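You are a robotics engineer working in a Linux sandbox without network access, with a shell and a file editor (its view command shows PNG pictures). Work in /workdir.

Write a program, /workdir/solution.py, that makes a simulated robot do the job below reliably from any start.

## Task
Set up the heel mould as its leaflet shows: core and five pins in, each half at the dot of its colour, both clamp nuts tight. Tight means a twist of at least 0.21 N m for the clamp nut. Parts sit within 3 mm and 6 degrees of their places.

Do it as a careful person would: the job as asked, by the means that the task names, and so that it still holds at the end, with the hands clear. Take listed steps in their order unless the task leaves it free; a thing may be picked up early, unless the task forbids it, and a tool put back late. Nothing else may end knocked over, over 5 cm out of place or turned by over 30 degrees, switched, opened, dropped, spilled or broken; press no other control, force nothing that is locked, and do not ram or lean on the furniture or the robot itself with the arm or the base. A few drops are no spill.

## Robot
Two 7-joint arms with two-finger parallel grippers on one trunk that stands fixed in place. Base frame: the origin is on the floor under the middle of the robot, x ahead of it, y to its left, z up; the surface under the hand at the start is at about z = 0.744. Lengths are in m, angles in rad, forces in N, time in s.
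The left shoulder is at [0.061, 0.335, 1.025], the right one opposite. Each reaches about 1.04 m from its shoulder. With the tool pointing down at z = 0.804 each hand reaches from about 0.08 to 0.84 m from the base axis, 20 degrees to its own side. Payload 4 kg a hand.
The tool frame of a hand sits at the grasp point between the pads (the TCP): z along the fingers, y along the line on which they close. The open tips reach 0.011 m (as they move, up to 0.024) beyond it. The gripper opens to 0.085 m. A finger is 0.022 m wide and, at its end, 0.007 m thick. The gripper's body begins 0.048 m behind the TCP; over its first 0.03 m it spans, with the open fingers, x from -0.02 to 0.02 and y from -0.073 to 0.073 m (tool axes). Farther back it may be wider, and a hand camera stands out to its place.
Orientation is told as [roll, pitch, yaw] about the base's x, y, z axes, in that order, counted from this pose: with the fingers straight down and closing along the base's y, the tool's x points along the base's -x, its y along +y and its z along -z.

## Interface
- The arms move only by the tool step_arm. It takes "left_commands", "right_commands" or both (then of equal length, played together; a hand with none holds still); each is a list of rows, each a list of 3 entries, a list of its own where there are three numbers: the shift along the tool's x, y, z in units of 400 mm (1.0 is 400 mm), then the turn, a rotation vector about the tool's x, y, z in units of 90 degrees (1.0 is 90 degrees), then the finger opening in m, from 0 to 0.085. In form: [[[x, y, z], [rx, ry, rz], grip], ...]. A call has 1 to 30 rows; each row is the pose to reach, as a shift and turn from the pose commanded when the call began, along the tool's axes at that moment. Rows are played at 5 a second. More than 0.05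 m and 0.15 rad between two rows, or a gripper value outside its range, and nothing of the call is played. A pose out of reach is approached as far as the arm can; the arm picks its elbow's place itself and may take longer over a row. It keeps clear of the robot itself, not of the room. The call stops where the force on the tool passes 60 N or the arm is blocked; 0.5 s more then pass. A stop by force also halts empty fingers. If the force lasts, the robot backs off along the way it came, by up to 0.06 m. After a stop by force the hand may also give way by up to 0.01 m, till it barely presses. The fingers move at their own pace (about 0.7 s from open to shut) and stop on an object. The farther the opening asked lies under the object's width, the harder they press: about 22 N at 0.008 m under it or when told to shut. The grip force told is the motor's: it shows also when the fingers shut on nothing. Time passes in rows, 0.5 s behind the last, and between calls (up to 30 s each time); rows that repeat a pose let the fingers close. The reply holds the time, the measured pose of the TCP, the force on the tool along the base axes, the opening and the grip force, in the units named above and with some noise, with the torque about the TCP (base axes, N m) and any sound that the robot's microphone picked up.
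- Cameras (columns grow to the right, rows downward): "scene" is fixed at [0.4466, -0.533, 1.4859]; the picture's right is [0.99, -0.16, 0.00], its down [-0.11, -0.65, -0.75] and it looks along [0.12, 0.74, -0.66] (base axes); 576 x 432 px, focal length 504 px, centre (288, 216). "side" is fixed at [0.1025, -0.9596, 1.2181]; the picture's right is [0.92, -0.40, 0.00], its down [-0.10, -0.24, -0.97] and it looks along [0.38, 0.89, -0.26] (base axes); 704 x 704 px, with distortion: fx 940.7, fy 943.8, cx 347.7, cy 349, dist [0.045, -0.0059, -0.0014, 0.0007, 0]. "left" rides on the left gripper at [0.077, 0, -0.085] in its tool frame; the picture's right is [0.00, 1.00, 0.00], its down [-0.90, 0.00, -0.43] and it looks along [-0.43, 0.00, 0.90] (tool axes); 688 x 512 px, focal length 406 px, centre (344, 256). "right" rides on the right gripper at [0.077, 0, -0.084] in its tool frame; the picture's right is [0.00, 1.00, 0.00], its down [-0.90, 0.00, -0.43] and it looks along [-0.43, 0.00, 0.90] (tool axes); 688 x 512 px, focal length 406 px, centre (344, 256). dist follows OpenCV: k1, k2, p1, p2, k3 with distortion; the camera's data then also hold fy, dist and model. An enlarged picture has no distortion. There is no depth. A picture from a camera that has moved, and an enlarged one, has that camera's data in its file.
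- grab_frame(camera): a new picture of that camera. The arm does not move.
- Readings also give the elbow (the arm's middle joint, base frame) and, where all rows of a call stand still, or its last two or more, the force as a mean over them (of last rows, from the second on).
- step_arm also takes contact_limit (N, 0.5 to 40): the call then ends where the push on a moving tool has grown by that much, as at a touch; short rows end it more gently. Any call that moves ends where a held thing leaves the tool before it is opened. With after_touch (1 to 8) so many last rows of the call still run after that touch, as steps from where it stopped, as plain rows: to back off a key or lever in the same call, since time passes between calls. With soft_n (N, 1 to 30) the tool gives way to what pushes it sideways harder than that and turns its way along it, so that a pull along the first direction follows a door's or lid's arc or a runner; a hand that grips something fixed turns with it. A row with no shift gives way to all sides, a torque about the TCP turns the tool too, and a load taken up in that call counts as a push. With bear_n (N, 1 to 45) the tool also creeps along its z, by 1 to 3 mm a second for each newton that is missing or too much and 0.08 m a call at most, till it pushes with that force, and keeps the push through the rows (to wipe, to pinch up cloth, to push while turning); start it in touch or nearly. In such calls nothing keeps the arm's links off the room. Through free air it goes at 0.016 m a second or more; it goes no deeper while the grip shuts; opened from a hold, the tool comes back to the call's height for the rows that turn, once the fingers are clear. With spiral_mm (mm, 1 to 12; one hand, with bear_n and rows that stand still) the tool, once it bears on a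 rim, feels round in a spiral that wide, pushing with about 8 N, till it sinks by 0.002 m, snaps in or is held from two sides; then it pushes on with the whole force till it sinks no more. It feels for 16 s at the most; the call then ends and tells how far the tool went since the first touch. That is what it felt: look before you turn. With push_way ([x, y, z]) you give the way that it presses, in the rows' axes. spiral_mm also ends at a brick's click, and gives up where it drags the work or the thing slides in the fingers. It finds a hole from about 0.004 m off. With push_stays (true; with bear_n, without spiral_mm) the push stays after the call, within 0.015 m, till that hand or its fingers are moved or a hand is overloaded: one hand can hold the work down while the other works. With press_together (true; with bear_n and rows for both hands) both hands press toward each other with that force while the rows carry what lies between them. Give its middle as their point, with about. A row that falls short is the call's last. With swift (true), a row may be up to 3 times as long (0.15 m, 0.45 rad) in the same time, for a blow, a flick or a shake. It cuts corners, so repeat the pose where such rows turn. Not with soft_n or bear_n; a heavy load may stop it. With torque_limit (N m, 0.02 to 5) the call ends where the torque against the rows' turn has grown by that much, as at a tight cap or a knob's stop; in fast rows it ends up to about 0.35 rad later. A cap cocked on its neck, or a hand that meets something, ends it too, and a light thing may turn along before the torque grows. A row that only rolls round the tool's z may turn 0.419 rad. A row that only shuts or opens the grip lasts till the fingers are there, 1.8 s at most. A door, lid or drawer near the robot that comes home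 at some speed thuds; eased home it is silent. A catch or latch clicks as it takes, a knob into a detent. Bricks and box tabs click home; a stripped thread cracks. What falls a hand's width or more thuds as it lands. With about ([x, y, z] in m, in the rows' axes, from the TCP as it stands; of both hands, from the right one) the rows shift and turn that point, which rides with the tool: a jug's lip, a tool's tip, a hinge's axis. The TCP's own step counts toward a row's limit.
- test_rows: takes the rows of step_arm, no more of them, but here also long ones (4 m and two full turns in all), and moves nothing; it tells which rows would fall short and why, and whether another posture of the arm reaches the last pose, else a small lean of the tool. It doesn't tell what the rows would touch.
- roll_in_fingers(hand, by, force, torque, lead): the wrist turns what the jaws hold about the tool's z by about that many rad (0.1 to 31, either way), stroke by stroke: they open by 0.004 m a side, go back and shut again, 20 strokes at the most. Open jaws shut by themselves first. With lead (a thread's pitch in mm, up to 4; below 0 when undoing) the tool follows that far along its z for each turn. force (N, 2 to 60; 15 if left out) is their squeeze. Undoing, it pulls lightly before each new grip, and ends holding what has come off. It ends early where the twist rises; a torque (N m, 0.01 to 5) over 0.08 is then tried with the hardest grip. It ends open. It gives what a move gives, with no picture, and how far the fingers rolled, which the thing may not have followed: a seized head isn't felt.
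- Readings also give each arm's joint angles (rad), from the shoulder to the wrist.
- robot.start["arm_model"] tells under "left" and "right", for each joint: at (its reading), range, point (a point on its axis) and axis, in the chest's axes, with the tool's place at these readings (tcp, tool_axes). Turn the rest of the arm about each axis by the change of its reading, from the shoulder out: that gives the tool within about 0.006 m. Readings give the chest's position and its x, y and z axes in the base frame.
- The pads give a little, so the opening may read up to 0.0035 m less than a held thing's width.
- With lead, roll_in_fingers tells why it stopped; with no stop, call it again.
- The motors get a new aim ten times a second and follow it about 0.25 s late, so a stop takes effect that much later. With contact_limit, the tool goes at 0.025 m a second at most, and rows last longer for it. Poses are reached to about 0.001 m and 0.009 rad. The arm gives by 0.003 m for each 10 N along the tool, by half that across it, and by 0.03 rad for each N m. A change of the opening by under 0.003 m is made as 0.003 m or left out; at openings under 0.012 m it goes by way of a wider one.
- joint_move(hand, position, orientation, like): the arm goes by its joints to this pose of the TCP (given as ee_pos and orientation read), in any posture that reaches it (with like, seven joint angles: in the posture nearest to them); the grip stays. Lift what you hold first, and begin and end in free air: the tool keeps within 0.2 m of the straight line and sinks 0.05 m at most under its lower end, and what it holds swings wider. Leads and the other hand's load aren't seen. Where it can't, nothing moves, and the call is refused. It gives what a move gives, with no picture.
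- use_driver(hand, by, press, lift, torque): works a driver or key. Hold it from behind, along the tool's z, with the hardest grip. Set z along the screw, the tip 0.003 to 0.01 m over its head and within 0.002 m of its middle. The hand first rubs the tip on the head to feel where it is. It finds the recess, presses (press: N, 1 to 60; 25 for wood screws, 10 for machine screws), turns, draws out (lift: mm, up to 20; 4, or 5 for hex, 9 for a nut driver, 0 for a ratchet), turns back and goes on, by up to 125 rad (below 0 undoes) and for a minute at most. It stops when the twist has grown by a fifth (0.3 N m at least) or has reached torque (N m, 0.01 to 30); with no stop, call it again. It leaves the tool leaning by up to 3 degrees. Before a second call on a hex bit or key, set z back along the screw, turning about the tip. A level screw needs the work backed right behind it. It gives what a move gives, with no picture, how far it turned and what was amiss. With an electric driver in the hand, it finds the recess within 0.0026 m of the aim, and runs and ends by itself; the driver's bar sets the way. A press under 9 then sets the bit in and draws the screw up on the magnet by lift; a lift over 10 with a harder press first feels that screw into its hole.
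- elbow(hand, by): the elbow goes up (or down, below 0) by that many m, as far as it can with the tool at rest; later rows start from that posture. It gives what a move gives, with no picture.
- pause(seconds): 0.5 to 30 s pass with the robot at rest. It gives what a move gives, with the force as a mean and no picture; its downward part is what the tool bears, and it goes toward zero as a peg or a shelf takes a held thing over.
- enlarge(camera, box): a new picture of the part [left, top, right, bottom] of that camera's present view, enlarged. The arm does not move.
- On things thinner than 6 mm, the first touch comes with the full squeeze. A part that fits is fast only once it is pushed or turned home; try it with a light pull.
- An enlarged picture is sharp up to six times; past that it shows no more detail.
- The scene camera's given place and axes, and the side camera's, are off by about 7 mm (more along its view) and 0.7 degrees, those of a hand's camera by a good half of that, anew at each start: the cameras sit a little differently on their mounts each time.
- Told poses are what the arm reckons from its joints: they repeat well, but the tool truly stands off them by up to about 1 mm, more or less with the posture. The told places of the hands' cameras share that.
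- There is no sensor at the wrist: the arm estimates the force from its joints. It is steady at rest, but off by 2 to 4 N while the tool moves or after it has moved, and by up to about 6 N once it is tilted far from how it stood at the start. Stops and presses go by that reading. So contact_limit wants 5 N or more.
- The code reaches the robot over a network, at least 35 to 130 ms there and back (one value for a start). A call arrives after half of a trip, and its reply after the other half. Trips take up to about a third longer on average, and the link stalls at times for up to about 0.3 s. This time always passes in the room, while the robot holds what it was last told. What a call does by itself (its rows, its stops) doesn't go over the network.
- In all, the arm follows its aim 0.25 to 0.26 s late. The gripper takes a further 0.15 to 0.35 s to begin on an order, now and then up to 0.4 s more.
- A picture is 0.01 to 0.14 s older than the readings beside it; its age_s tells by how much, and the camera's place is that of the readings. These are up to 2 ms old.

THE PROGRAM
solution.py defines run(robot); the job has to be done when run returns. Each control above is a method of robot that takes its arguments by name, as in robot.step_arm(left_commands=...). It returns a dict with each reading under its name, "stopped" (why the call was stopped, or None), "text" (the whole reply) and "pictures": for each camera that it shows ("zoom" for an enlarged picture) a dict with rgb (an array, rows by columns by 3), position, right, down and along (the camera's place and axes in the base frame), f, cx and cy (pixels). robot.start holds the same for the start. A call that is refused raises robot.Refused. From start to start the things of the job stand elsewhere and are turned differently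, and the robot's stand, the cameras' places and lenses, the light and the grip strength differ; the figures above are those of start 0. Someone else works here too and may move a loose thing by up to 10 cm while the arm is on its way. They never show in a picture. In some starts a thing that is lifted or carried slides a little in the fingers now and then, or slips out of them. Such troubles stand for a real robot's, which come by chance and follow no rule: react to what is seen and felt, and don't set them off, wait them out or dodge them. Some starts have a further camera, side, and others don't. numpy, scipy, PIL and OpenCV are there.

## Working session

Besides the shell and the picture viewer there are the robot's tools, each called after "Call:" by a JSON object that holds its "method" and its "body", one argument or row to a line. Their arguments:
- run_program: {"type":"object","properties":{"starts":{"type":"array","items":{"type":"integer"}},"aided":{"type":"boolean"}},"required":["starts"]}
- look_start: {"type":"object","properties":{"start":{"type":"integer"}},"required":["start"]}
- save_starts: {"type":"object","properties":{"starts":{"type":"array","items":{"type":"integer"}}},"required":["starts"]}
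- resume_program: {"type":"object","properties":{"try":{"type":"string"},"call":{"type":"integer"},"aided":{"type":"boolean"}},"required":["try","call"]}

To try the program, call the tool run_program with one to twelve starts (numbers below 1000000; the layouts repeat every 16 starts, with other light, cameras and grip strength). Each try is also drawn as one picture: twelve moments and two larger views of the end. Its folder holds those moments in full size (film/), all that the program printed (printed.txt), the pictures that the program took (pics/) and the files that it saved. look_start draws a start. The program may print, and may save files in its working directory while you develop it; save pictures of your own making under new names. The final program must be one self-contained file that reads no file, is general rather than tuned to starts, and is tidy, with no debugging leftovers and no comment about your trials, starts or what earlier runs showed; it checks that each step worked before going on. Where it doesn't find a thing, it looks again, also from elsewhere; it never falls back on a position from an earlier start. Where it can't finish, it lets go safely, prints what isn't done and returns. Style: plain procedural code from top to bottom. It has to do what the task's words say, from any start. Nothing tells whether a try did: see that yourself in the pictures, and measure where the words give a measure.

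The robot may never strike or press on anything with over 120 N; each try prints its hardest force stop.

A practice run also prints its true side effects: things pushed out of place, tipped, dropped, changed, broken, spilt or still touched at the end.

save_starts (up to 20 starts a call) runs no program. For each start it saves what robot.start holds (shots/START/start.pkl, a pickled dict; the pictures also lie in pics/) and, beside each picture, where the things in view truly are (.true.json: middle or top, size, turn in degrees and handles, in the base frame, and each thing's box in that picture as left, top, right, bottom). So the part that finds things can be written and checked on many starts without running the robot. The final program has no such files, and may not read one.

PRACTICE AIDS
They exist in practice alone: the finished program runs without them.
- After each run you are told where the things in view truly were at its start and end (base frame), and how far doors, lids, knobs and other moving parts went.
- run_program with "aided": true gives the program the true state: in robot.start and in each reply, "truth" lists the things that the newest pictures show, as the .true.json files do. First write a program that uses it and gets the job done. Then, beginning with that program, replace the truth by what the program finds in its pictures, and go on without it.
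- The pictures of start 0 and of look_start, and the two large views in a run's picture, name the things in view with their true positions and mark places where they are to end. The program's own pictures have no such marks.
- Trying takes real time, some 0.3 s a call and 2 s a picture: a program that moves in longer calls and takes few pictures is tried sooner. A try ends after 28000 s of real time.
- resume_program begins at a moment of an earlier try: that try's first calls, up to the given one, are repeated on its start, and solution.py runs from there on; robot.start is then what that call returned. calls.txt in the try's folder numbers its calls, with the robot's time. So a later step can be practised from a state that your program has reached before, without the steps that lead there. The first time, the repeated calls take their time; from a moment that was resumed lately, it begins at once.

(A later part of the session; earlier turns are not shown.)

```bash
cd /workdir && sed -n 620,1180p solution.py
```

```text
    spot = unproject(view, project(view, middle) + steps[[column, row]] / scale, middle[2])
    return match.max() * share ** 0.3, shifted(pose, spot - middle)


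def rating(view, shape, pose, others):
    """How well the picture's edges bear out the part at this pose (0 to 1), and the share in sight."""
    points, pixels, normals, share = visible_edges(view, shape, pose, others)
    if len(points) < 8:
        return 0.0, 0.0
    slack = 0.6 + 0.25 * MM / pixel_size(view, points.mean(0))
    offsets, strengths = edge_offsets(view, pixels, normals, 2.5 * slack)
    return np.mean((abs(offsets) < slack) * np.clip(strengths / 4 - 0.5, 0, 1)), share


def colouring(view, shape, pose, others):
    """How well the colours fit (0 to 1): the part and its dots have theirs, and its surroundings another."""
    mask, score = mask_of(view, shape.colour), 1.0
    tops = apply(pose, shape.skin[(shape.normals @ pose[2, :3] > 0.4) & (shape.skin[:, 2] >= shape.hub)])
    tops = tops[::len(tops) // 150 + 1]
    tops = tops[in_sight(view, tops, [(shape, pose), *others])]
    if len(tops):
        score *= min(1.0, sample(mask, project(view, tops)).mean() / 0.7)
    for point, colour in shape.dots if pose[2, 2] > 0.5 else ():
        spot = apply(pose, point[None])
        if in_sight(view, spot, others)[0] and not sample(mask_of(view, colour), project(view, spot))[0]:
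            score *= 0.3
    margin = 1.5 + 1.5 * MM / pixel_size(view, apply(pose, shape.middle))
    inner = grown(silhouette(view, [(shape, pose)]), margin)
    around = grown(inner, margin) & ~inner & ~silhouette(view, others)
    return score * (1 - mask[around].mean() ** 2) if around.any() else score


def level_spread(shape, height=0.1 * MM, tilt=1e-4):
    return [5 * MM, 5 * MM, height, tilt, tilt, 2 * MM / shape.radius]


def patches(view, colour, radius, height, others):
    """Points at that height where the picture has a patch of this colour and size; stripes come last."""
    mask = mask_of(view, colour) & ~grown(silhouette(view, [(view.fingers, view.tool), *others]), 2)
    pixels = radius / pixel_size(view, unproject(view, view.size / 2, height))
    scale = min(1.0, 5 / pixels)
    small = cv2.resize(mask.astype(np.float32), None, fx=scale, fy=scale, interpolation=cv2.INTER_AREA)
    near, far = (cv2.GaussianBlur(small, (0, 0), width * pixels * scale, borderType=cv2.BORDER_CONSTANT)
                 for width in (0.6, 1.2))
    contrast = near - far
    xx, xy, yy = (cv2.Sobel(near, cv2.CV_32F, 2 - order, order) for order in range(3))
    striped = np.minimum(np.hypot(xx - yy, 2 * xy) / (abs(xx + yy) + 1e-6), 1)
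    rows, columns = np.nonzero((contrast == cv2.dilate(contrast, disc(3))) & (contrast > 0.04))
    order = np.argsort(-(contrast * (1 - far) * (1.3 - striped))[rows, columns])[:12]
    return [unproject(view, (np.array([columns[i], rows[i]]) + 0.5) / scale - 0.5, height) for i in order]


def trial_poses(shape, tilt):
    return [resting(shape, tilt, yaw) for yaw in yaws_of(shape, tilt, np.clip(0.005 / shape.radius, 5 * DEG, 12 * DEG))]


def bodies_near(bodies, point, distance):
    return [(shape, pose) for shape, pose in bodies
            if length(apply(pose, shape.middle) - point) < shape.radius + distance]


def match(view, shape, spot, floor, others, doubt=0.3 * MM):
    """The best (score, pose) of a part that rests at height floor with its anchor near the spot."""
    anchor, _, radius = shape.anchor
    others = bodies_near(others, spot, shape.radius + 0.03)
    found = [(0.0, None)]
    for tilt in shape.tilts:
        guesses = []
        for pose in trial_poses(shape, tilt):
            pose = shifted(pose, np.r_[(spot - apply(pose, anchor))[:2], floor])
            guesses.append(slide(view, shape, pose, others, max(0.4 * radius + 3 * grain_of(shape), 0.01)))
        for likeness, pose in ranked(guesses)[:3]:
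            if likeness > 0.15:
                pose = fit([view], shape, pose, others, level_spread(shape, doubt), 3 * grain_of(shape))
                score, share = rating(view, shape, pose, others)
                found.append((score * min(1, share / 0.8) * colouring(view, shape, pose, others), pose))
        if ranked(found)[0][0] > SURE + 0.1:
            break
    return ranked(found)[0]


def ranked(entries):
    return sorted(entries, key=lambda entry: -entry[0])


def detect(view, shape, floor, others, doubt=0.3 * MM):
    """Places where the part may rest on a surface at height floor, as (score, pose), best first."""
    anchor, colour, radius = shape.anchor
    spots = patches(view, colour, radius, floor + apply(resting(shape, shape.tilts[0], 0), anchor)[2], others)
    return ranked(match(view, shape, spot, floor, others, doubt) for spot in spots)


# ---------------------------------------------------------------- moving the arms

UPPER_ARM, FOREARM, WRIST_TO_TCP = 0.4208, 0.3143, 0.3095
LONGEST_SPAN = 0.727
FULL_OPENING = 0.085
CRUISE = 0.095
TOUCH = 10.0


class Trouble(Exception):
    """A step didn't work out; the text says how."""


def tool_in(readings, hand):
    turn = Rotation.from_euler("xyz", readings[hand + "_orientation"]).as_rotvec()
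    return pose_of(readings[hand + "_ee_pos"], turn) @ DOWN


def arm_of(start, hand):
    picture, tool = start["pictures"][hand], tool_in(start, hand)
    joints = np.array(start["arm_model"][hand]["point"]) @ start["chest axes"] + start["chest position"]
    chroma = chroma_of(picture["rgb"][:300].astype(np.float32)).reshape(-1, 2)
    return Record(hand=hand, side=np.sign(joints[0, 1]), shoulder=np.r_[joints[0, :2], joints[1, 2]],
                  tool=tool, aim=tool, elbow=np.array(start[hand + "_elbow"]), joints=start[hand + "_joint angles"],
                  opening=FULL_OPENING, width=start[hand + "_grip_width"],
                  load=None, grip=None, hold=None, gripped=0.0,
                  mount=inverse(tool) @ told_pose(picture), correction=np.eye(4), f=picture["f"],
                  size=np.array(picture["rgb"].shape[1::-1]),
                  bench_chroma=np.median(chroma, axis=0))


def between(a, b, share):
    pose = a @ pose_of(turn=share * turn_between(a, b))
    return shifted(pose, share * (b[:3, 3] - a[:3, 3]))


def close_to(a, b, distance, angle):
    return length(a[:3, 3] - b[:3, 3]) < distance and length(turn_between(a, b)) < angle


def take_readings(arm, reply, target=None):
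    """Note a reply. Rows count from the commanded pose, so that is tracked too, as the arm's aim."""
    arm.tool = tool_in(reply, arm.hand)
    arm.elbow = np.array(reply[arm.hand + "_elbow"])
    arm.joints = reply[arm.hand + "_joint angles"]
    arm.width = reply[arm.hand + "_grip_width"]
    reached = target is not None and not reply["stopped"] and close_to(arm.tool, target, 2.5 * MM, 0.02)
    arm.aim = between(target, arm.tool, 0.3) if reached else arm.tool
    return reply


def named(job, name):
    return [thing for thing in job.things if thing.name == name]


def middle_of(thing):
    return apply(thing.pose, thing.shape.middle)


def is_lying_pin(thing):
    return thing.name == "pin" and abs(thing.pose[2, 2]) < 0.5


def is_askew(thing):
    return abs(thing.pose[2, :3]).max() < 0.998


def forget(thing):
    if thing.pose is not None:
        thing.last_pose, thing.pose, thing.score = thing.pose, None, 0.0


def lose(thing, how):
    forget(thing)
    raise Trouble(f"the {thing.name} {how}")


def held_pose(arm):
    return arm.tool @ inverse(arm.hold)


def unload(arm):
    thing, arm.load = arm.load, None
    thing.pose = held_pose(arm)
    return thing


def follow(job, arm, poses, pace=0.045, **options):
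    """Go through the poses in straight lines, pace metres a row. Gives why it stopped, or None."""
    while poses:
        steps = []
        for a, b in zip([arm.aim] + poses, poses):
            count = 1 + int(max(length(b[:3, 3] - a[:3, 3]) / pace, length(turn_between(a, b)) / 0.145))
            steps += [between(a, b, (i + 1) / count) for i in range(count)]
        steps, poses = steps[:30], steps[30:]
        rows = [[((inverse(arm.aim) @ step)[:3, 3] / 0.4).tolist(),
                 (turn_between(arm.aim, step) / (90 * DEG)).tolist(), float(arm.opening)] for step in steps]
        reply = take_readings(arm, job.robot.step_arm(**{arm.hand + "_commands": rows}, **options), steps[-1])
        if arm.load is not None and ("left the tool" in reply["text"] or arm.width < arm.gripped / 3):
            lose(unload(arm), "slipped out of the fingers")
        if reply["stopped"]:
            return reply["stopped"]
    return None


def set_fingers(job, arm, opening):
    if opening != arm.opening:
        arm.opening = opening
        follow(job, arm, [arm.aim] * 2)


def posture(arm, tool, elbow=None):
    """The arm's figures for a tool pose, with the elbow at its highest unless it is given."""
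    wrist = tool[:3, 3] - WRIST_TO_TCP * tool[:3, 2]
    span, way = length(wrist - arm.shoulder), unit(wrist - arm.shoulder)
    if elbow is None:
        along = (UPPER_ARM ** 2 - FOREARM ** 2 + span ** 2) / (2 * span)
        elbow = arm.shoulder + along * way + np.sqrt(max(UPPER_ARM ** 2 - along ** 2, 0)) * unit(UP - way * way[2])
    forearm = unit(wrist - elbow)
    hinge = unit(np.cross(elbow - arm.shoulder, forearm))
    twist = np.arctan2(tool[:3, 2] @ hinge, tool[:3, 2] @ np.cross(hinge, forearm))
    x, y, z = forearm @ tool[:3, :3]
    return Record(span=span, way=way, elbow=elbow, twist=twist, bend=np.arccos(z), roll=np.arctan2(y, x))


def strain(arm, tool):
    """0 where the arm is at ease, 1 or so near a limit, infinite beyond one."""
    state = posture(arm, tool)
    slack = np.array([(LONGEST_SPAN - state.span) / 0.03, (state.span - 0.27) / 0.05,
                      (1.97 - state.bend) / 0.2, (state.bend - 0.3) / 0.25,
                      (100 * DEG - abs(state.twist)) / (25 * DEG), (162 * DEG - abs(state.roll)) / (25 * DEG)])
    return (np.maximum(1 - slack, 0) ** 2).sum() if slack.min() >= 0 else np.inf


def within_reach(arm, tool):
    state = posture(arm, tool)
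    return shifted(tool, -max(state.span - LONGEST_SPAN, 0) * 1.1 * state.way * (1, 1, 0))


def swept_boxes(arm):
    """The boxes of the gripper and of what it carries."""
    boxes = gripper_boxes(arm.width)
    if arm.load is None:
        return boxes
    corners = apply(inverse(arm.hold), arm.load.shape.corners)
    return np.vstack([boxes, [[corners.min(0), corners.max(0)]]])


def bodies(job, *left_out):
    """(shape, pose) of every thing whose place is known."""
    return [(thing.shape, thing.pose) for thing in job.things
            if thing.pose is not None and not any(thing is other for other in left_out)]


def obstacles(job, *left_out):
    return np.vstack([job.clutter] + [apply(pose, shape.skin[shape.normals @ pose[2, :3] > -0.5])
                                      for shape, pose in bodies(job, *left_out)])


def swing(arm, corners):
    """Poses through the corners, rolled so that the last joint doesn't run into its stop."""
    felt = posture(arm, arm.tool, arm.elbow).roll
    first = felt + (posture(arm, corners[0]).roll - felt + np.pi) % (2 * np.pi) - np.pi
    last = posture(arm, corners[-1]).roll
    marks = np.array([corner[:3, 2:].T for corner in corners])
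    stages = np.cumsum(np.r_[0, (length(np.diff(marks, axis=0)) / (0.125, 0.042)).max(axis=1) + 0.01])
    count = 2 + int(np.hypot(stages[-1], (last - first) / 0.125))
    path = []
    for share in np.arange(1, count) / count:
        way, place = interp1d(stages, marks, axis=0)(share * stages[-1])
        pose = within_reach(arm, pointing(place, unit(way)))
        path.append(pose @ yawed(posture(arm, pose).roll - first - share * (last - first)))
    return path


def eased(arm, tool):
    """The pose set upright far enough to bend the wrist well; stretched straight, its joints would spin."""
    lean = unit(np.cross(UP, -tool[2, :3])) * np.arccos(np.clip(-tool[2, 2], -1, 1))
    for share in np.linspace(0, 1, 6):
        pose = within_reach(arm, tool @ pose_of(turn=share * lean))
        state = posture(arm, pose)
        if state.bend * np.cos(state.twist) > 0.6:
            break
    return pose


def route(job, arm, target):
    """A way up, across and down that keeps the hand and its load clear of everything known."""
    boxes, points = swept_boxes(arm), obstacles(job, arm.load)
    points = points[points[:, 2] > job.floor + CRUISE - 0.03]

    def aloft(pose):
        return within_reach(arm, raised(pose, max(job.floor + CRUISE - lowest(pose, boxes), 0)))

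    start, end = aloft(arm.aim), aloft(target)
    options = []
    for back in (0.0, 0.05, 0.1, 0.16, 0.24):
        detour = [shifted(between(start, end, share), (-back, 0, 0)) for share in (1 / 3, 2 / 3)]
        detour = [eased(arm, pose) for pose in [start, *detour, end]]
        path = [aloft(pose) for pose in swing(arm, [start, *detour, end])]
        options.append((min(gaps(points, pose, boxes).min() for pose in path) - 0.01 * back, path))
        if options[-1][0] > 0.012:
            break
    return [start, *max(options, key=lambda option: option[0])[1], end, target]


def raise_elbow(job, arm):
    """The elbow swings aside as the wrist rolls. Bring it back up, soon if it swings out, where a wall may be."""
    _, inward, sag = (posture(arm, arm.tool).elbow - arm.elbow) * (1, -arm.side, 1)
    if sag > 0.08 or inward > 0.05:
        take_readings(arm, job.robot.elbow(hand=arm.hand, by=float(max(sag, 0.02))))


def stride(job, arm):
    """How many poses of a route to go before the elbow is checked again: few near the station's end."""
    margin = STATION_END if job.base.pose is None else STATION_END - outward(job, arm, arm.elbow)
    return int(np.clip((margin - 0.07) / 0.03, 2, 8))


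def is_wound_up(arm):
    return max(abs(arm.joints[0]), abs(arm.joints[4])) > 115 * DEG


def unwind(job, arm):
    """Bring an arm whose shoulder or forearm is wound round towards its stop into the ordinary posture."""
    if is_wound_up(arm):
        high = raised(arm.aim, max(job.floor + 0.25 - arm.aim[2, 3], 0))
        follow(job, arm, [high])
        tool = eased(arm, high)
        like = [0.0, 0.4, 0.0, 1.5, 0.0, 1.3, float(np.clip(arm.joints[6], -2.5, 2.5))]
        turn = Rotation.from_matrix((tool @ DOWN)[:3, :3]).as_euler("xyz")
        take_readings(arm, job.robot.joint_move(hand=arm.hand, position=tool[:3, 3].tolist(),
                                                orientation=turn.tolist(), like=like))


def approach(job, arm, target):
    """Move through free air to a pose, or as near to it as the arm can get."""
    for _ in range(3):
        if close_to(arm.tool, target, 3 * MM, 0.02):
            return
        unwind(job, arm)
        poses = route(job, arm, target)
        while poses and not is_wound_up(arm):
            raise_elbow(job, arm)
            count = stride(job, arm)
            if follow(job, arm, poses[:count]):
                raise Trouble(f"the {arm.hand} hand was stopped on its way")
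            poses = poses[count:]


def travel(job, arm, target):
    approach(job, arm, target)
    if not close_to(arm.tool, target, 6 * MM, 0.04):
        raise Trouble(f"the {arm.hand} hand didn't get where it was sent")


def gazing(arm, point, distance, bearing, slant, row=0.0):
    """Tool pose whose camera sees a point from that bearing, slant radians off the vertical.

    row: the angle by which the point lies from the middle of the picture towards the fingers.
    """
    camera = pose_of(point) @ yawed(bearing) @ pose_of(turn=(0, slant, 0)) @ pose_of(distance * UP)
    camera = camera @ DOWN @ yawed(-90 * DEG) @ pose_of(turn=(row, 0, 0))
    return camera @ inverse(arm.mount)


def outward(job, arm, points):
    """How far points lie from the mould along the bench, towards the arm's own side."""
    along = job.base.pose[:3, np.argmax(abs(job.base.pose[1, :2]))]
    return (points - job.base.pose[:3, 3]) @ along * np.sign(along[1]) * arm.side


def stand_by(job, arm, clear_of=None):
    """Wait on the arm's own side with the camera on the mould, or farther out, clear of a point."""
    post = gazing(arm, job.base.pose[:3, 3], 0.48, arm.side * 112 * DEG, 53 * DEG, 8 * DEG)
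    if clear_of is not None and outward(job, arm, clear_of) > 0.07:
        post = shifted(post, (0, 0.07 * arm.side, 0))
    approach(job, arm, post)
    set_fingers(job, arm, FULL_OPENING)


def stand_back(job):
    """Take both hands away from the work to where they see it, the lower one first."""
    for arm in sorted(job.arms, key=lambda arm: arm.tool[2, 3]):
        stand_by(job, arm)


def make_way(job, arm, point=None):
    """Send the other arm aside, so that this one can work at the point or at the mould."""
    for other in job.arms:
        if other is not arm:
            stand_by(job, other, point)


# ---------------------------------------------------------------- finding things

BENCH_HEIGHT = 0.744
STATION_END = 0.55
CELL = 5 * MM
KNOB_FLIP = pose_of(24 * MM * UP, (np.pi, 0, 0))


def take_picture(job, arm, point, radius):
    if point is not None:
        camera = Record(pose=arm.tool @ arm.mount @ arm.correction, f=arm.f, centre=arm.size / 2)
        share = max(2 * radius / pixel_size(camera, point) / arm.size[1], 1 / 6)
        if share < 0.9:
            size = np.rint(share * arm.size)
            corner = np.clip(np.rint(project(camera, point) - size / 2), 0, arm.size - size)
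            reply = job.robot.enlarge(camera=arm.hand, box=[int(v) for v in (*corner, *(corner + size))])
            return reply["pictures"]["zoom"]
    return job.robot.grab_frame(camera=arm.hand)["pictures"][arm.hand]


def look(job, arm, point=None, radius=0.0):
    """A view from the arm's camera at rest, enlarged to show that radius around a point if one is given."""
    for _ in range(3):
        view = view_of(take_picture(job, arm, point, radius), arm, arm.width)
        if close_to(view.tool, arm.tool, MM, 0.01):
            break
        take_readings(arm, job.robot.pause(seconds=0.5), arm.aim)
    return view


def overhead(arm, point, way, distance=0.42, slant=0.0):
    """A pose from which the camera looks down on a point; it rides on the outer side if way is 1."""
    return within_reach(arm, gazing(arm, point, distance, way * arm.side * 90 * DEG, slant))


def find_base(job):
    """Look for the base plate from where the hands are, then from over the bench."""
    moves = [(arm, arm.tool) for arm in job.arms]
    moves += [(arm, overhead(arm, (x, arm.tool[1, 3], job.floor), -1)) for x in (0.6, 0.45) for arm in job.arms]
    for arm, pose in moves:
        approach(job, arm, pose)
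        for score, found in detect(look(job, arm), job.base.shape, job.floor, [], 0.01)[:1]:
            if score > LIKELY:
                job.base.pose = found
                return
    raise Trouble("the base plate is nowhere to be seen")


def calibrate(job, arm):
    """Look at the base plate from all round, to learn how the camera truly sits on the hand."""
    shape, centre = job.base.shape, job.base.pose[:3, 3]
    home = np.arctan2(*(arm.shoulder - centre)[1::-1])
    marks = MM * np.array([(x, y, 0) for x in (-95, 95) for y in (-65, 65)] + [(x, y, 54) for x, y in STUDS])
    sightings, spread = [], [0.01] * 3 + [0.02] * 3
    for bearing, aside, back in ((-50, 0, 28), (-135, -18, 5), (135, 0, -8), (50, 18, 5)):
        lean = yawed(home) @ pose_of(turn=(aside * DEG, back * DEG, 0))
        approach(job, arm, within_reach(arm, pose_of(centre) @ lean
                                      @ gazing(arm, (0, 0, 0), 0.29, bearing * DEG, 15 * DEG, -10 * DEG)))
        view = look(job, arm)
        starts = (slide(view, shape, raised(job.base.pose, 0.012 * z), [], 0.04)[1] for z, in nearest_first(2))
        score, pose = best_fit([view], shape, (fit([view], shape, start, [], spread, 6 * MM) for start in starts),
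                               [], spread, 2 * MM)
        if score > LIKELY:
            sightings.append((view, project(view, apply(pose, marks))))
    if len(sightings) < 3:
        raise Trouble(f"the {arm.hand} camera can't make out the base plate")

    def unpacked(values):
        return pose_of(values[:3], values[3:6]), job.base.pose @ pose_of(values[6:9], values[9] * UP)

    def misfit(values):
        correction, base = unpacked(values)
        for view, _ in sightings:
            view.pose = view.told @ correction
        return np.concatenate([(project(view, apply(base, marks)) - pixels).ravel() for view, pixels in sightings]
                              + [30 * values[:6]])

    arm.correction, base = unpacked(least_squares(misfit, np.zeros(10), loss="soft_l1", x_scale=0.01).x)
    return base


def notice(job, arm, view, things):
    """Look for the things in the arm's present view, enlarging whatever may be one of them."""
    for thing in things:
        shape, others = thing.shape if thing.last_pose is None else tumbled(thing.shape), bodies(job, thing)
        for score, pose in detect(view, shape, job.floor, others)[:3]:
            if thing.score < SURE and score > max(0.25, thing.score - 0.25):
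                spot = apply(pose, shape.anchor[0])
                score, pose = match(look(job, arm, spot, 2 * shape.radius), shape, spot, job.floor, others)
                if score > max(thing.score, LIKELY):
                    thing.score, thing.pose = score, pose
    view.responses.clear()


def bench_grid(height):
    x, y = np.mgrid[0.2:1.1:CELL, -0.7:0.7:CELL]
    return np.stack([x, y, np.full_like(x, height)], axis=-1)


def clutter_in(job, views):
    """Points over whatever else stands on the bench.

    Small things are taken as 5 cm high, large ones as rising steeply away from the robot, like the leaflet.
    """
    grid = bench_grid(job.floor)
    bare, known = np.zeros((2, *grid.shape[:2]), bool)
    for view in views:
        pixels = project(view, grid)
        seen = in_picture(view, pixels) & ~sample(grown(silhouette(view, [(view.fingers, view.tool)]), 8), pixels)
        bare |= seen & sample(cv2.medianBlur(mask_of(view, "bench").astype(np.uint8), 7) > 0, pixels)
        known |= seen & sample(grown(silhouette(view, bodies(job)), 2), pixels)
    covered = ~bare & ~known & (np.cumsum(bare, axis=0) > 4)
    covered = cv2.morphologyEx(covered.astype(np.uint8), cv2.MORPH_OPEN, disc(3))
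    _, labels, figures, _ = cv2.connectedComponentsWithStats(covered)
    large = (covered > 0) & (figures[labels, cv2.CC_STAT_AREA] * CELL ** 2 > 0.02)
    ramp = np.minimum(1.9 * CELL * np.cumsum(np.cumsum(large, axis=0) > 0, axis=0), 0.3)
    heights = np.maximum(ramp, 0.05 * ((covered > 0) & ~large))
    tops = (grid + heights[..., None] * UP)[:, ::2][(heights[:, ::2] > 0) & (heights[:, ::2] < 0.3)]
    ends = grid[::3][abs(abs(outward(job, job.arms[0], grid[::3])) - STATION_END) < CELL / 2]
    walls = [ends + height * UP for height in np.arange(0, 0.5, 0.02)]
    return np.vstack([tops, *walls]), grid[~grown(~bare & ~known, 6)]


def missing(job, score=LIKELY):
    """The things to look for on the bench, apart from the pins, which are too small to be told by their edges."""
    return [thing for thing in job.things if not thing.seated and thing.score < score and thing.name != "pin"]


def visit(job, station):
    """The view from one of the stations over the bench. The first one is kept as well, to tell changes by."""
    make_way(job, station.arm)
    approach(job, station.arm, station.pose)
    set_fingers(job, station.arm, FULL_OPENING)
    station.views[1:] = [look(job, station.arm)]
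    return station.views[-1]


def survey(job):
    """Go over the whole bench with both cameras, for the parts and for whatever else stands there."""
    job.stations = []
    for arm in job.arms[::-1]:
        for ahead, out, way in ((0.1, 0.08, -1), (-0.04, 0.06, -1), (-0.02, 0.25, -1), (-0.02, 0.3, 1)):
            point = job.base.pose[:3, 3] + (ahead, arm.side * out, -PLATE_HEIGHT)
            job.stations.append(Record(arm=arm, point=point, pose=overhead(arm, point, way), views=[]))
            notice(job, arm, visit(job, job.stations[-1]), missing(job, SURE))
    job.clutter, job.room = clutter_in(job, [station.views[0] for station in job.stations])


def rack_seats(job):
    """The poses of pins in those holes of the rack in which none is known to stand."""
    seats = [job.rack.pose @ pose_of(MM * np.r_[hole, 5]) for hole in RACK_HOLES if job.rack.pose is not None]
    pins = [pose for shape, pose in bodies(job) if shape is SHAPES["pin"]]
    return [seat for seat in seats if all(length((pin - seat)[:3, 3]) > 5 * MM for pin in pins)]


def fingers_in(views):
    return [(view.fingers, view.tool) for view in views]


def views_of_mould(job, point, radius):
    """Both cameras' views of a place at the mould, each set right by the base plate that it shows."""
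    views = [look(job, arm, point, 0.085) for arm in job.arms]
    loads = [(arm.load.shape, held_pose(arm)) for arm in job.arms if arm.load is not None]
    others = bodies(job, job.base) + fingers_in(views) + loads
    for i, arm in enumerate(job.arms):
        sight = (job.base.pose - views[i].pose)[:3, 3]
        seen, axes = job.base.pose, shifted(views[i].pose, sight)
        for span in (0.014 * length(sight), 2 * MM):
            seen = fit([views[i]], job.base.shape, seen, others, [span, span, 0.7 * MM] + [0.001] * 3, span, axes)
        if radius < 0.03:
            views[i] = look(job, arm, point, radius + 0.015)
        views[i].pose, views[i].tool = job.base.pose @ inverse(seen) @ [views[i].pose, views[i].tool]
    return views
```

```bash
cd /workdir && sed -n 1180,1700p solution.py
```

```text
def joint_rating(views, shape, pose, others):
    scores, shares = np.transpose([rating(view, shape, pose, others) for view in views])
    return scores @ shares / max(shares.sum(), 0.3)


def nearest_first(*limits):
    """All rows of whole numbers within these limits either way, the smallest first."""
    return sorted(product(*(range(-limit, limit + 1) for limit in limits)), key=length)


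def best_fit(views, shape, guesses, others, spread, span, axes=None):
    """The (score, pose) of the fit from the first guess, unless that is in doubt and another is clearly better."""
    found, others = [], others + fingers_in(views)
    for guess in guesses:
        pose = fit(views, shape, guess, others, spread, span, axes)
        found.append((joint_rating(views, shape, pose, others), pose))
        if found[-1][0] > SURE + 0.1 * (len(found) > 1):
            break
    return max(found, key=lambda entry: entry[0] + 0.08 * (entry is found[0]))


def poses_at(thing, place):
    """How a part may sit at a place: home, higher or a little tipped, and a pin also jammed in its hole's mouth."""
    if thing.name == "clamp nut":
        return [raised(place, z * MM) @ yawed(turn * DEG) for z in range(0, 10, 2) for turn in range(0, 51, 13)]
    poses = [raised(place, 2 * MM * z) @ pose_of(turn=np.array([x, y, 0]) * 2 * MM / thing.shape.radius)
             for x, y, z in nearest_first(1, 2 if thing.shape.turns else 1, 4) if z >= 0]
    if thing.name == "pin":
        poses += [place @ pose_of(11 * MM * UP, np.r_[tilt, 0] * DEG) @ pose_of(-depth * MM * UP)
                  for lean, depth in ((15, 7), (22, 5), (30, 3)) for tilt in circle(lean, corners=lean)]
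    return poses


def inspect(job, thing, place):
    """Look for a part at a place on the mould or in the rack. Tells whether it is there."""
    views = views_of_mould(job, apply(place, thing.shape.middle), thing.shape.radius)
    spread = [MM] * 3 + [max(0.02, 0.8 * MM / thing.shape.radius)] * 2 + [0.04]
    score, pose = best_fit(views, thing.shape, poses_at(thing, place), bodies(job, thing), spread, 1.5 * MM)
    if score > LIKELY:
        thing.score, thing.pose = score, pose
    return score > LIKELY


def lookalikes(thing):
    """A thing's pose, and those that look the same from above: a half on its edge turned round, a nut rolled on."""
    if thing.shape.dots and abs(thing.pose[2, 2]) < 0.5:
        return [thing.pose, turned(thing.pose, middle_of(thing), np.pi)]
    if thing.name == "clamp nut" and abs(thing.pose[2, 2]) < 0.9:
        return [thing.pose @ yawed(turn * 10 * DEG) for turn, in nearest_first(2)]
    return [thing.pose]


def confirm(job, arm, thing):
    """Measure a thing's place anew, as it may have been moved. Tells whether it is still there."""
    view, others = look(job, arm, middle_of(thing), thing.shape.radius + 0.02), bodies(job, thing)
    shifts = np.array([pose_of((2.5 * MM * x, 2.5 * MM * y, 0)) for x, y in nearest_first(1, 1)])
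    spread = level_spread(thing.shape, tilt=0.05 if is_askew(thing) else 1e-4)
    thing.score, pose = ranked(best_fit([view], thing.shape, shifts @ pose, others, spread, 2.5 * MM)
                               for pose in lookalikes(thing))[0]
    if thing.score > LIKELY:
        thing.pose = pose
    else:
        forget(thing)
    return thing.pose is not None


def look_down(job, point, distance, slant=0.0):
    """Bring a camera over a point. Gives its arm."""
    arm = max(job.arms, key=lambda arm: outward(job, arm, point))
    way = 1 if outward(job, arm, point) > 0.25 else -1
    make_way(job, arm)
    approach(job, arm, overhead(arm, np.r_[point[:2], job.floor], way, distance, slant))
    set_fingers(job, arm, FULL_OPENING)
    return arm


def loose_things(job):
    return [thing for thing in job.things if not thing.seated and thing.pose is not None and thing.name != "pin"]


def look_around(job, point):
    """Look down on a place: check the loose things round it, and look for all that are missing."""
    arm = look_down(job, point, 0.42, 20 * DEG)
    for thing in loose_things(job):
        if length((middle_of(thing) - point)[:2]) < 0.1 + thing.shape.radius / 2:
            confirm(job, arm, thing)
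    notice(job, arm, look(job, arm), missing(job))


def comb_bench(job, thing, point):
    """Visit the stations, those near the point first, till the thing is found."""
    for station in sorted(job.stations, key=lambda station: (-outward(job, station.arm, point),
                                                             length(station.point - point))):
        if thing.score < GOOD:
            notice(job, station.arm, visit(job, station), [thing])


def count_pins(job):
    """See which holes of the rack still hold a pin."""
    pins = [pin for pin in named(job, "pin") if not pin.seated]
    for pin in pins:
        forget(pin)
    stand_back(job)
    for seat in rack_seats(job):
        if pins and inspect(job, pins[-1], seat):
            pins.pop()


def height_map(job, *left_out):
    """The height of whatever else is known to stand on the bench, in cells of 2 mm."""
    heights = np.full((800, 700), job.floor, np.float32)
    points = obstacles(job, *left_out)
    columns, rows = np.clip(np.rint(cell_of(points)), 0, (699, 799)).astype(int).T
    np.maximum.at(heights, (rows, columns), points[:, 2])
    return cv2.erode(cv2.dilate(heights, None), None)


def cell_of(points):
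    return (points[..., :2] + (0, 0.8)) / (2 * MM)


def settled(heights, shape, pose):
    """The pose in which a part comes to lie if it is let down here, or None if it would tumble on."""
    for _ in range(3):
        middle, points = apply(pose, shape.middle), apply(pose, shape.skin[shape.normals @ pose[2, :3] < -0.4])
        depths = np.c_[(points - middle)[:, :2], sample(heights, cell_of(points)) - points[:, 2]]
        planes = ConvexHull(np.vstack([depths, -UP]), qhull_options="QJ").equations
        planes = planes[planes[:, 2] > 1e-3]
        plane = planes[np.argmax(planes[:, 3] / planes[:, 2])]
        if plane[2] < 0.7:
            return None
        turn = np.cross(UP, plane[:3])
        pose = pose_of(middle - plane[3] / plane[2] * UP, turn) @ shifted(pose, -middle)
        if length(turn) < 0.03:
            break
    return pose


def settled_guesses(job, thing, views, centre):
    """The likeliest of the poses in which a part would settle at the spots round the centre."""
    shape, heights, others = tumbled(thing.shape), height_map(job, thing), bodies(job, thing)
    coloured = grown(mask_of(views[0], shape.colour), 0.012 / pixel_size(views[0], centre))
    trials = [pose for tilt in shape.tilts for pose in trial_poses(shape, tilt) if shape.radius < 0.06
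              or any(close_to(pose, twin, np.inf, 60 * DEG) for twin in twins(shape, thing.last_pose))]

    def nudged(pose, span):
        pose = settled(heights, shape, pose)
        if pose is None:
            return 0.0, None
        return slide(views[0], shape, pose, bodies_near(others, pose[:3, 3], shape.radius + 0.01), span)

    spots = [centre + (0.016 * x, 0.016 * y, 0) for x, y in nearest_first(6, 6) if np.hypot(x, y) < 6.4]
    guesses = [nudged(shifted(pose, spot), 0.009) for spot in spots for pose in trials
               if sample(coloured, project(views[0], apply(pose, shape.corners) + spot)).mean() > 0.9]
    guesses = ranked(nudged(pose, 0.004) for likeness, pose in ranked(guesses)[:200] if likeness > 0)
    return [pose for likeness, pose in guesses[:50] if likeness > 0]


def propped_guesses(job, thing, views, centre):
    """Poses at any slant in which a small part best fills a patch of its colour in all the views."""
    shape, sides = thing.shape, []
    if shape.radius > 0.03:
        return []
    for view in views:
        unexplained = ~grown(silhouette(view, bodies(job, thing)), 2)
        sides.append((view, np.where(mask_of(view, shape.colour), 0.3 + 0.7 * unexplained, -1)))

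    def filling(pose):
        return sum(worth[silhouette(view, [(shape, pose)])].sum() for view, worth in sides), pose

    spots = centre + 4 * MM * np.array(nearest_first(12, 12, 8))
    glow = sum(sample(cv2.GaussianBlur(worth, (0, 0), 0.007 / pixel_size(view, centre)), project(view, spots))
               for view, worth in sides)
    guesses = [filling(pose_of(spots[glow.argmax()], turn) @ pose_of(-shape.skin.mean(0)))
               for turn in Rotation.random(3000).as_rotvec()]
    return [pose for _, pose in ranked(guesses)[:50]]


def views_round(job, centre, radius):
    """Views of a place from above and from two sides."""
    arm = look_down(job, centre, 0.42)
    views, home = [look(job, arm, centre, radius)], np.arctan2(*(arm.shoulder - centre)[1::-1])
    for bearing in (home - 65 * DEG, home + 65 * DEG):
        approach(job, arm, within_reach(arm, gazing(arm, centre, 0.34, bearing, 28 * DEG)))
        views.append(look(job, arm, centre, radius))
    return views


def aligned(view, shape, pose, others):
    """The view shifted onto a part, by about as little as the camera's place may be off."""
    seen = fit([view], shape, pose, others, [0.2 * MM] * 2 + [0] * 4, 1.5 * MM)
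    return Record(**{**vars(view), "pose": shifted(view.pose, (pose - seen)[:3, 3])})


def shaken(shape, pose):
    middle, (shift, turn) = apply(pose, shape.middle), np.random.normal(size=(2, 3))
    return pose_of(middle + 5 * MM * shift, 7 * MM / shape.radius * turn) @ shifted(pose, -middle)


def find_fallen(job, thing, point, suspected=()):
    """Look from three sides for a part near a point, in the suspected poses or come down on other things."""
    shape, centre = thing.shape, np.r_[point[:2], job.floor + 0.02]
    views, others = views_round(job, centre, 0.09 + shape.radius), bodies(job, thing)
    hole_depth = 0.012 if thing.name in ("core", "sprue bush") else 0.0
    ground = cv2.erode(height_map(job, thing), None) - hole_depth - 3 * MM

    def judged(guess):
        pose = fit(views, shape, guess, others, [3 * MM] * 3 + [0.05, 0.05, 0.1], 2 * MM + 2 * grain_of(shape))
        score = joint_rating(views, shape, pose, others)
        if score > 0.5:
            score = joint_rating([aligned(view, shape, pose, others) for view in views], shape, pose, others)
        skin = apply(pose, shape.skin)
        buried = np.mean(skin[:, 2] < sample(ground, cell_of(skin)))
        return score * colouring(views[0], shape, pose, others) * (1 - buried) ** 3, pose

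    found = [judged(pose) for pose in [*suspected, shifted(resting(shape, shape.tilts[0], 0), centre)]]
    for guesses in (settled_guesses, propped_guesses):
        if ranked(found)[0][0] < SURE:
            found += [judged(pose) for pose in guesses(job, thing, views, centre)]
    for _ in range(300):
        if ranked(found)[0][0] < SURE:
            found.append(judged(shaken(shape, ranked(found)[int(min(len(found), 20) * np.random.random() ** 2)][1])))
    if thing.name == "clamp nut":
        found.append(judged(ranked(found)[0][1] @ KNOB_FLIP))
    if ranked(found)[0][0] > max(thing.score, LIKELY):
        thing.score, thing.pose = ranked(found)[0]


def find_lost(job, thing, point):
    """Make sure of a part that was lost near a point; from above, one that leans can seem to lie flat elsewhere."""
    if thing.pose is not None:
        thing.score = LIKELY
        find_fallen(job, thing, middle_of(thing), lookalikes(thing))
    if thing.score < GOOD:
        find_fallen(job, thing, greatest_change(job, thing.shape))
    if thing.score < GOOD:
        find_fallen(job, thing, point)


def pin_at(middle, way):
    """The pose of a pin whose top points that way."""
    return pointing(middle, way) @ pose_of(-SHAPES["pin"].middle)


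def trace_pin(job, pin, middle, way):
    """Measure a lying pin by the gleam along its back, which ends sharply at its foot and fades at its top."""
    view = look(job, look_down(job, middle, 0.27), middle, 0.03)
    across, along = np.mgrid[-35:36, -140:141] * 0.2 * MM
    for turn in range(-15, 16):
        ahead = apply(yawed(turn * DEG), way)
        grid = middle + along[..., None] * ahead + across[..., None] * unit(np.cross(UP, ahead))
        strip = sample(view.image[..., 2], project(view, grid))
        ridge = np.maximum(strip - np.maximum(np.roll(strip, 8, axis=0), np.roll(strip, -8, axis=0)), 0)
        _, score, _, (x, y) = cv2.minMaxLoc(cv2.blur(ridge / (ridge + 20), (143, 3))[10:-10, 80:-80])
        if score > max(pin.score, GOOD):
            slopes = np.gradient(strip[y + 5:y + 16, x:x + 161].mean(axis=0))
            foot_first = slopes[:20].max() > -slopes[-20:].min()
            pin.score, pin.pose = score, pin_at(grid[y + 10, x + 80], ahead if foot_first else -ahead)


def now_and_then(job, station):
    """A station's latest picture, its first one laid over that, and the pixels free of fingers and moved parts."""
    first, view = station.views[0], station.views[-1]
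    corners = np.float32(list(product(*zip((0, 0), view.size))))
    there = project(first, np.array([unproject(view, corner, job.floor + 0.01) for corner in corners]))
    then = cv2.warpPerspective(first.image, cv2.getPerspectiveTransform(np.float32(there), corners),
                               view.size, flags=cv2.INTER_CUBIC, borderMode=cv2.BORDER_REPLICATE)
    moved = bodies(job, *[thing for thing in job.things if thing.last_pose is None], *missing(job, GOOD))
    return view.image, then, ~grown(silhouette(view, moved + fingers_in([view])), 3)


def greatest_change(job, shape):
    """The point where the stations newly show the most of a part's colour."""
    grid, evidence = bench_grid(job.floor + 0.025), 0
    for station in job.stations:
        view = visit(job, station)
        now, then, free = now_and_then(job, station)
        changed = length(now - then * np.median(now / (then + 1))) > 40
        pixels = project(view, grid)
        evidence += sample(changed & free & mask_of(view, shape.colour), pixels) & in_picture(view, pixels)
    x, y = cv2.minMaxLoc(cv2.GaussianBlur(np.float32(evidence), (0, 0), 0.5 * shape.radius / CELL))[3]
    return grid[y, x]


def streaks(job, station):
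    """How much each pixel of a station's latest view newly shows something thin, from 0 to 1."""
    *images, free = now_and_then(job, station)
    now, then = (image - cv2.medianBlur(image.clip(0, 255).astype(np.uint8), 13) for image in images)
    change = np.min([length(now)] + [length(now - np.roll(then, shift, (0, 1))) for shift in nearest_first(1, 1)], 0)
    return np.tanh(np.maximum(change - 5, 0) / 25) * free


def stray_lines(job, pin):
    """Lines of a pin's length that the stations newly show, as (score, middle, way), the plainest first."""
    views = [visit(job, station) for station in job.stations]
    marks = [streaks(job, station) for station in job.stations]

    def evidence(points):
        pixels = [project(view, points) for view in views]
        return sum((sample(mark, spots) * in_picture(view, spots)).mean(axis=1)
                   * np.sqrt(length(spots[:, 0] - spots[:, -1]) / 30 + 0.15)
                   for view, mark, spots in zip(views, marks, pixels))

    heights = height_map(job, pin)
    rows, columns = np.indices(heights.shape).reshape(2, -1)
    feet = np.c_[2 * MM * columns, 2 * MM * rows - 0.8, heights.ravel() + 2 * MM]
    ways = np.array([(np.cos(yaw) * np.cos(rise), np.sin(yaw) * np.cos(rise), np.sin(rise))
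                     for rise in np.arange(0, 91, 10) * DEG for yaw in np.arange(0, 360, 4) * DEG])
    lines, apart = [], []
    for foot in feet[np.argsort(-evidence(feet[:, None]))[:400]]:
        points = foot + ways[:, None] * np.linspace(0, 27 * MM, 14)[:, None]
        in_the_open = (points[..., 2] > sample(heights, cell_of(points))).mean(axis=1)
        scores = evidence(points) * in_the_open ** 2 * (1 + 0.15 * (ways[:, 2] == 0))
        lines.append((scores.max(), points[scores.argmax()].mean(axis=0), ways[scores.argmax()]))
    for score, middle, way in ranked(lines):
        if all(length(middle - other) > 0.02 for _, other, _ in apart):
            apart.append((score, middle, way))
    return apart


def find_stray_pin(job, pin):
    """Go over the bench for a pin that has fallen. One that seems to lie or to stand is checked."""
    for score, middle, way in stray_lines(job, pin)[:4]:
        if pin.pose is None and way[2] < 0.4 and score > 0.8:
            trace_pin(job, pin, middle, way)
        if pin.pose is None and way[2] > 0.8 and score > 0.8:
            stand_back(job)
            inspect(job, pin, pose_of(np.r_[middle[:2], job.floor]))
        if pin.pose is None and score > 1.7:
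            pin.score, pin.pose = LIKELY, pin_at(middle, way)


def seek(job, thing, goal):
    """Find a thing again: at its place, near where it was last, or anywhere on the bench."""
    last = apply(goal if thing.last_pose is None else thing.last_pose, thing.shape.middle)
    if thing.last_pose is not None and length((last - apply(goal, thing.shape.middle))[:2]) < 0.03:
        stand_back(job)
        if inspect(job, thing, goal):
            return
    if thing.name == "pin":
        look_around(job, last if job.rack.pose is None else middle_of(job.rack))
        comb_bench(job, job.rack, last)
        count_pins(job)
        if thing.pose is None:
            find_stray_pin(job, thing)
    else:
        look_around(job, last)
        comb_bench(job, thing, last)
        if thing.last_pose is not None:
            find_lost(job, thing, last)
    if thing.pose is None:
        job.things.sort(key=lambda other: other is thing)
        raise Trouble(f"the {thing.name} is nowhere to be seen")


# ---------------------------------------------------------------- choosing a grip

HOVER = 0.055
CLEARANCE = 9 * MM


def opening_for(hold):
    return hold.width + CLEARANCE


def lean_of(hold):
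    return np.arccos(np.clip(-hold.tool[2, 2], -1, 1))


def effort(job, arm, tool, rise):
    """The cost of having the tool at a pose and of rising from it; infinite where the arm can't."""
    if abs(tool[2, 1]) > 0.7 or tool[2, 2] > -0.2:
        return np.inf
    out = outward(job, arm, apply(tool, np.array([[0, 0, 0], [0, 0, -WRIST_TO_TCP]])))
    if out.min() < -0.15 or out.max() > STATION_END - 0.06:
        return np.inf
    from_other_arm = min(length((other.shoulder - tool[:3, 3])[:2]) for other in job.arms if other is not arm)
    watched_from = (np.cos(112 * DEG), -arm.side * np.sin(112 * DEG))
    return (strain(arm, tool) + strain(arm, raised(tool, rise)) + np.arccos(-tool[2, 2].clip(-1, 1)) / (20 * DEG)
            + 10 * max(out[1] - 0.35, 0) + 60 * max(0.38 - from_other_arm, 0) + 10 * abs(tool[2, 1])
            + 0.3 * (tool[:2, 0] @ watched_from) ** 2 + 0.15 * (1 - arm.side * tool[1, 0]))


def crowding(job, points, tool, opening):
    """The cost of having the gripper this near to the points, open and as it closes; infinite where it would touch."""
    boxes = gripper_boxes(opening)
    boxes[:3, 0, 1] -= CLEARANCE / 2
    boxes[3:6, 1, 1] += CLEARANCE / 2
    bottom = lowest(tool, boxes[:6])
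    if bottom < job.floor + 0.4 * MM or lowest(tool, boxes[6:]) < job.floor + 8 * MM:
        return np.inf
    room = gaps(points[points[:, 2] > bottom - 0.4 * MM], tool, boxes)
    room = min(room[:6].min(), room[6:].min() / 3)
    return 5 * max(1 - room / (5 * MM), 0) ** 2 if room > 0.8 * MM else np.inf


def around(job, points, spot):
    """Those of the points that a hand at work on the spot could meet."""
    return points[length(points[:, :2] - spot[:2]) < 0.15 + 2 * (points[:, 2] - job.floor)]


def stances(job, thing, pose, grips, rise, points):
    """For each (arm, hold) grip, the (cost, twin pose) of the best way to stand with the part at a pose."""
    points, poses, found = around(job, points, pose[:3, 3]), twins(thing.shape, pose), []
    for arm, hold in grips:
        best = (np.inf, None)
        for cost, twin in ranked((effort(job, arm, twin @ hold.tool, rise), twin) for twin in poses)[::-1]:
            if cost < best[0]:
                cost += crowding(job, points, twin @ hold.tool, opening_for(hold))
                best = (cost, twin) if cost < best[0] else best
        found.append(best)
    return found


def spot_of(pose):
    return tuple(np.round(pose[:2, 3], 2))


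def rests(job, thing, points):
    """Poses in which a part can be put down: at a few roomy spots before the mould, a pin also in the rack.

    Gives (rank, pose); the rank grows the farther the part is from standing upright, and with each try at a hole.
    """
    room = cKDTree(points[:, :2]).query(job.room[:, :2])[0] - thing.shape.radius
    merit = np.minimum(room, 0.07) - 0.2 * length(job.room[:, :2] - job.base.pose[:2, 3] * (0.7, 0.5))
    spots = []
    for spot in job.room[np.argsort(-merit)][np.sort(-merit) < 0.2 - merit.max()]:
        if len(spots) < 4 and all(length(spot - other) > 0.08 for other in spots):
            spots.append(spot)
    seats = [(thing.tried.count(spot_of(seat)), raised(seat, 6.5 * MM))
             for seat in rack_seats(job) if thing.name == "pin"]
    return seats + [(rank, shifted(resting(thing.shape, tilt, yaw), spot)) for spot in spots
                    for rank, tilt in enumerate(tumbled(thing.shape).tilts)
                    for yaw in yaws_of(thing.shape, tilt, 30 * DEG)]


def leeway(thing):
    """Poses that will do for gripping a part, its own first; a lying pin can be caught a little beside or askew."""
    if not is_lying_pin(thing):
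        return [thing.pose]
    middle, side = middle_of(thing), unit(np.cross(UP, thing.pose[:3, 2]))
    return [shifted(turned(thing.pose, middle, turn * 5 * DEG), aside * MM * side)
            for aside, turn in nearest_first(3, 3)]


def least(entries):
    return min(entry[0] for entry in entries)


def ways_to_take(job, thing, grips, points):
    """The stances for picking a part up. Grips that were tried count as dearer, so that none is repeated for ever."""
    options = []
    for pose in leeway(thing):
        found = [(cost + 0.5 * thing.tried.count(i), twin)
                 for i, (cost, twin) in enumerate(stances(job, thing, pose, grips, HOVER, points))]
        options.append((least(found) + 0.05 * len(options), found))
        if least(options) < 1.5 + 0.05 * len(options):
            break
    return ranked(options)[-1][1]


def ways_to_place(job, thing, step, grips, points):
    """The stances for leading a part into its place."""
    first, last = step.host.pose @ step.path[0], step.host.pose @ step.path[-1]
    found = stances(job, thing, last, grips, (first - last)[2, 3] + 0.01, points)
    return [(np.inf, None) if end is None or lean_of(hold) > step.lean
            else (cost + strain(arm, first @ inverse(last) @ end @ hold.tool), end)
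            for (cost, end), (arm, hold) in zip(found, grips)]


def costs_of(found):
    return np.array([cost for cost, _ in found])


def stopovers(job, thing, grips, placing, points):
    """For each grip, the (cost to the very end, twin pose) of the best place to put the part down and grip it anew."""
    ranks, poses = zip(*rests(job, thing, points))
    table = [stances(job, thing, pose, grips, HOVER, points) for pose in poses]
    costs, to_go = np.array([costs_of(row) for row in table]), costs_of(placing)
    for _ in range(4):
        onward = 2 + 2 * np.array(ranks) + np.minimum((costs + to_go).min(axis=1), 80)
        totals = costs + onward[:, None]
        to_go = np.minimum(to_go, totals.min(axis=0))
    return [(totals[best, i], table[best][i][1]) for i, best in enumerate(totals.argmin(axis=0))]


def plan(job, thing, step):
    """The next move for a part: straight to its place, or else to a spot where it can be gripped anew, or None."""
    points, grips = obstacles(job, thing), list(product(job.arms, thing.shape.holds))
    taking = ways_to_take(job, thing, grips, points)
    if least(taking) == np.inf:
        return None
    ends = placing = ways_to_place(job, thing, step, grips, points)

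    def totals(found):
        return costs_of(taking) + costs_of(found)

    if totals(placing).min() > 5:
        ends = min(placing, stopovers(job, thing, grips, placing, points), key=lambda found: totals(found).min())
    grip = int(totals(ends).argmin())
    if totals(ends)[grip] == np.inf:
        return None
    arm, hold = grips[grip]
    return Record(grip=grip, arm=arm, hold=hold, start=taking[grip][1], end=ends[grip][1], final=ends is placing)


def pinch(shape, tips):
    """The (cost, hold) of shutting the fingers with their tips at a pose on the part.

    It is cheap where the pads meet the part squarely, opposite each other and near its middle.
    """
    skin, span = apply(inverse(tips), shape.skin), max(hold.width for hold in shape.holds) / 2 + 0.01
    caught = (abs(skin[:, 0]) < 0.01) & (abs(skin[:, 1]) < span) & (skin[:, 2] < -MM)
    would_hang_on_edge = shape.radius > 0.06 and abs(tips[2, 1]) > 0.5
    if would_hang_on_edge or not caught.any():
        return np.inf, None
    low, high = skin[caught, 1].min(), skin[caught, 1].max()
    contacts = [caught & (abs(skin[:, 1] - end) < MM) for end in (low, high)]
    first, second = (skin[contact].mean(0) for contact in contacts)
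    square = min(unit(second - first)[1] ** 2, *(abs(shape.normals[each] @ tips[:3, 1]).max() for each in contacts))
```

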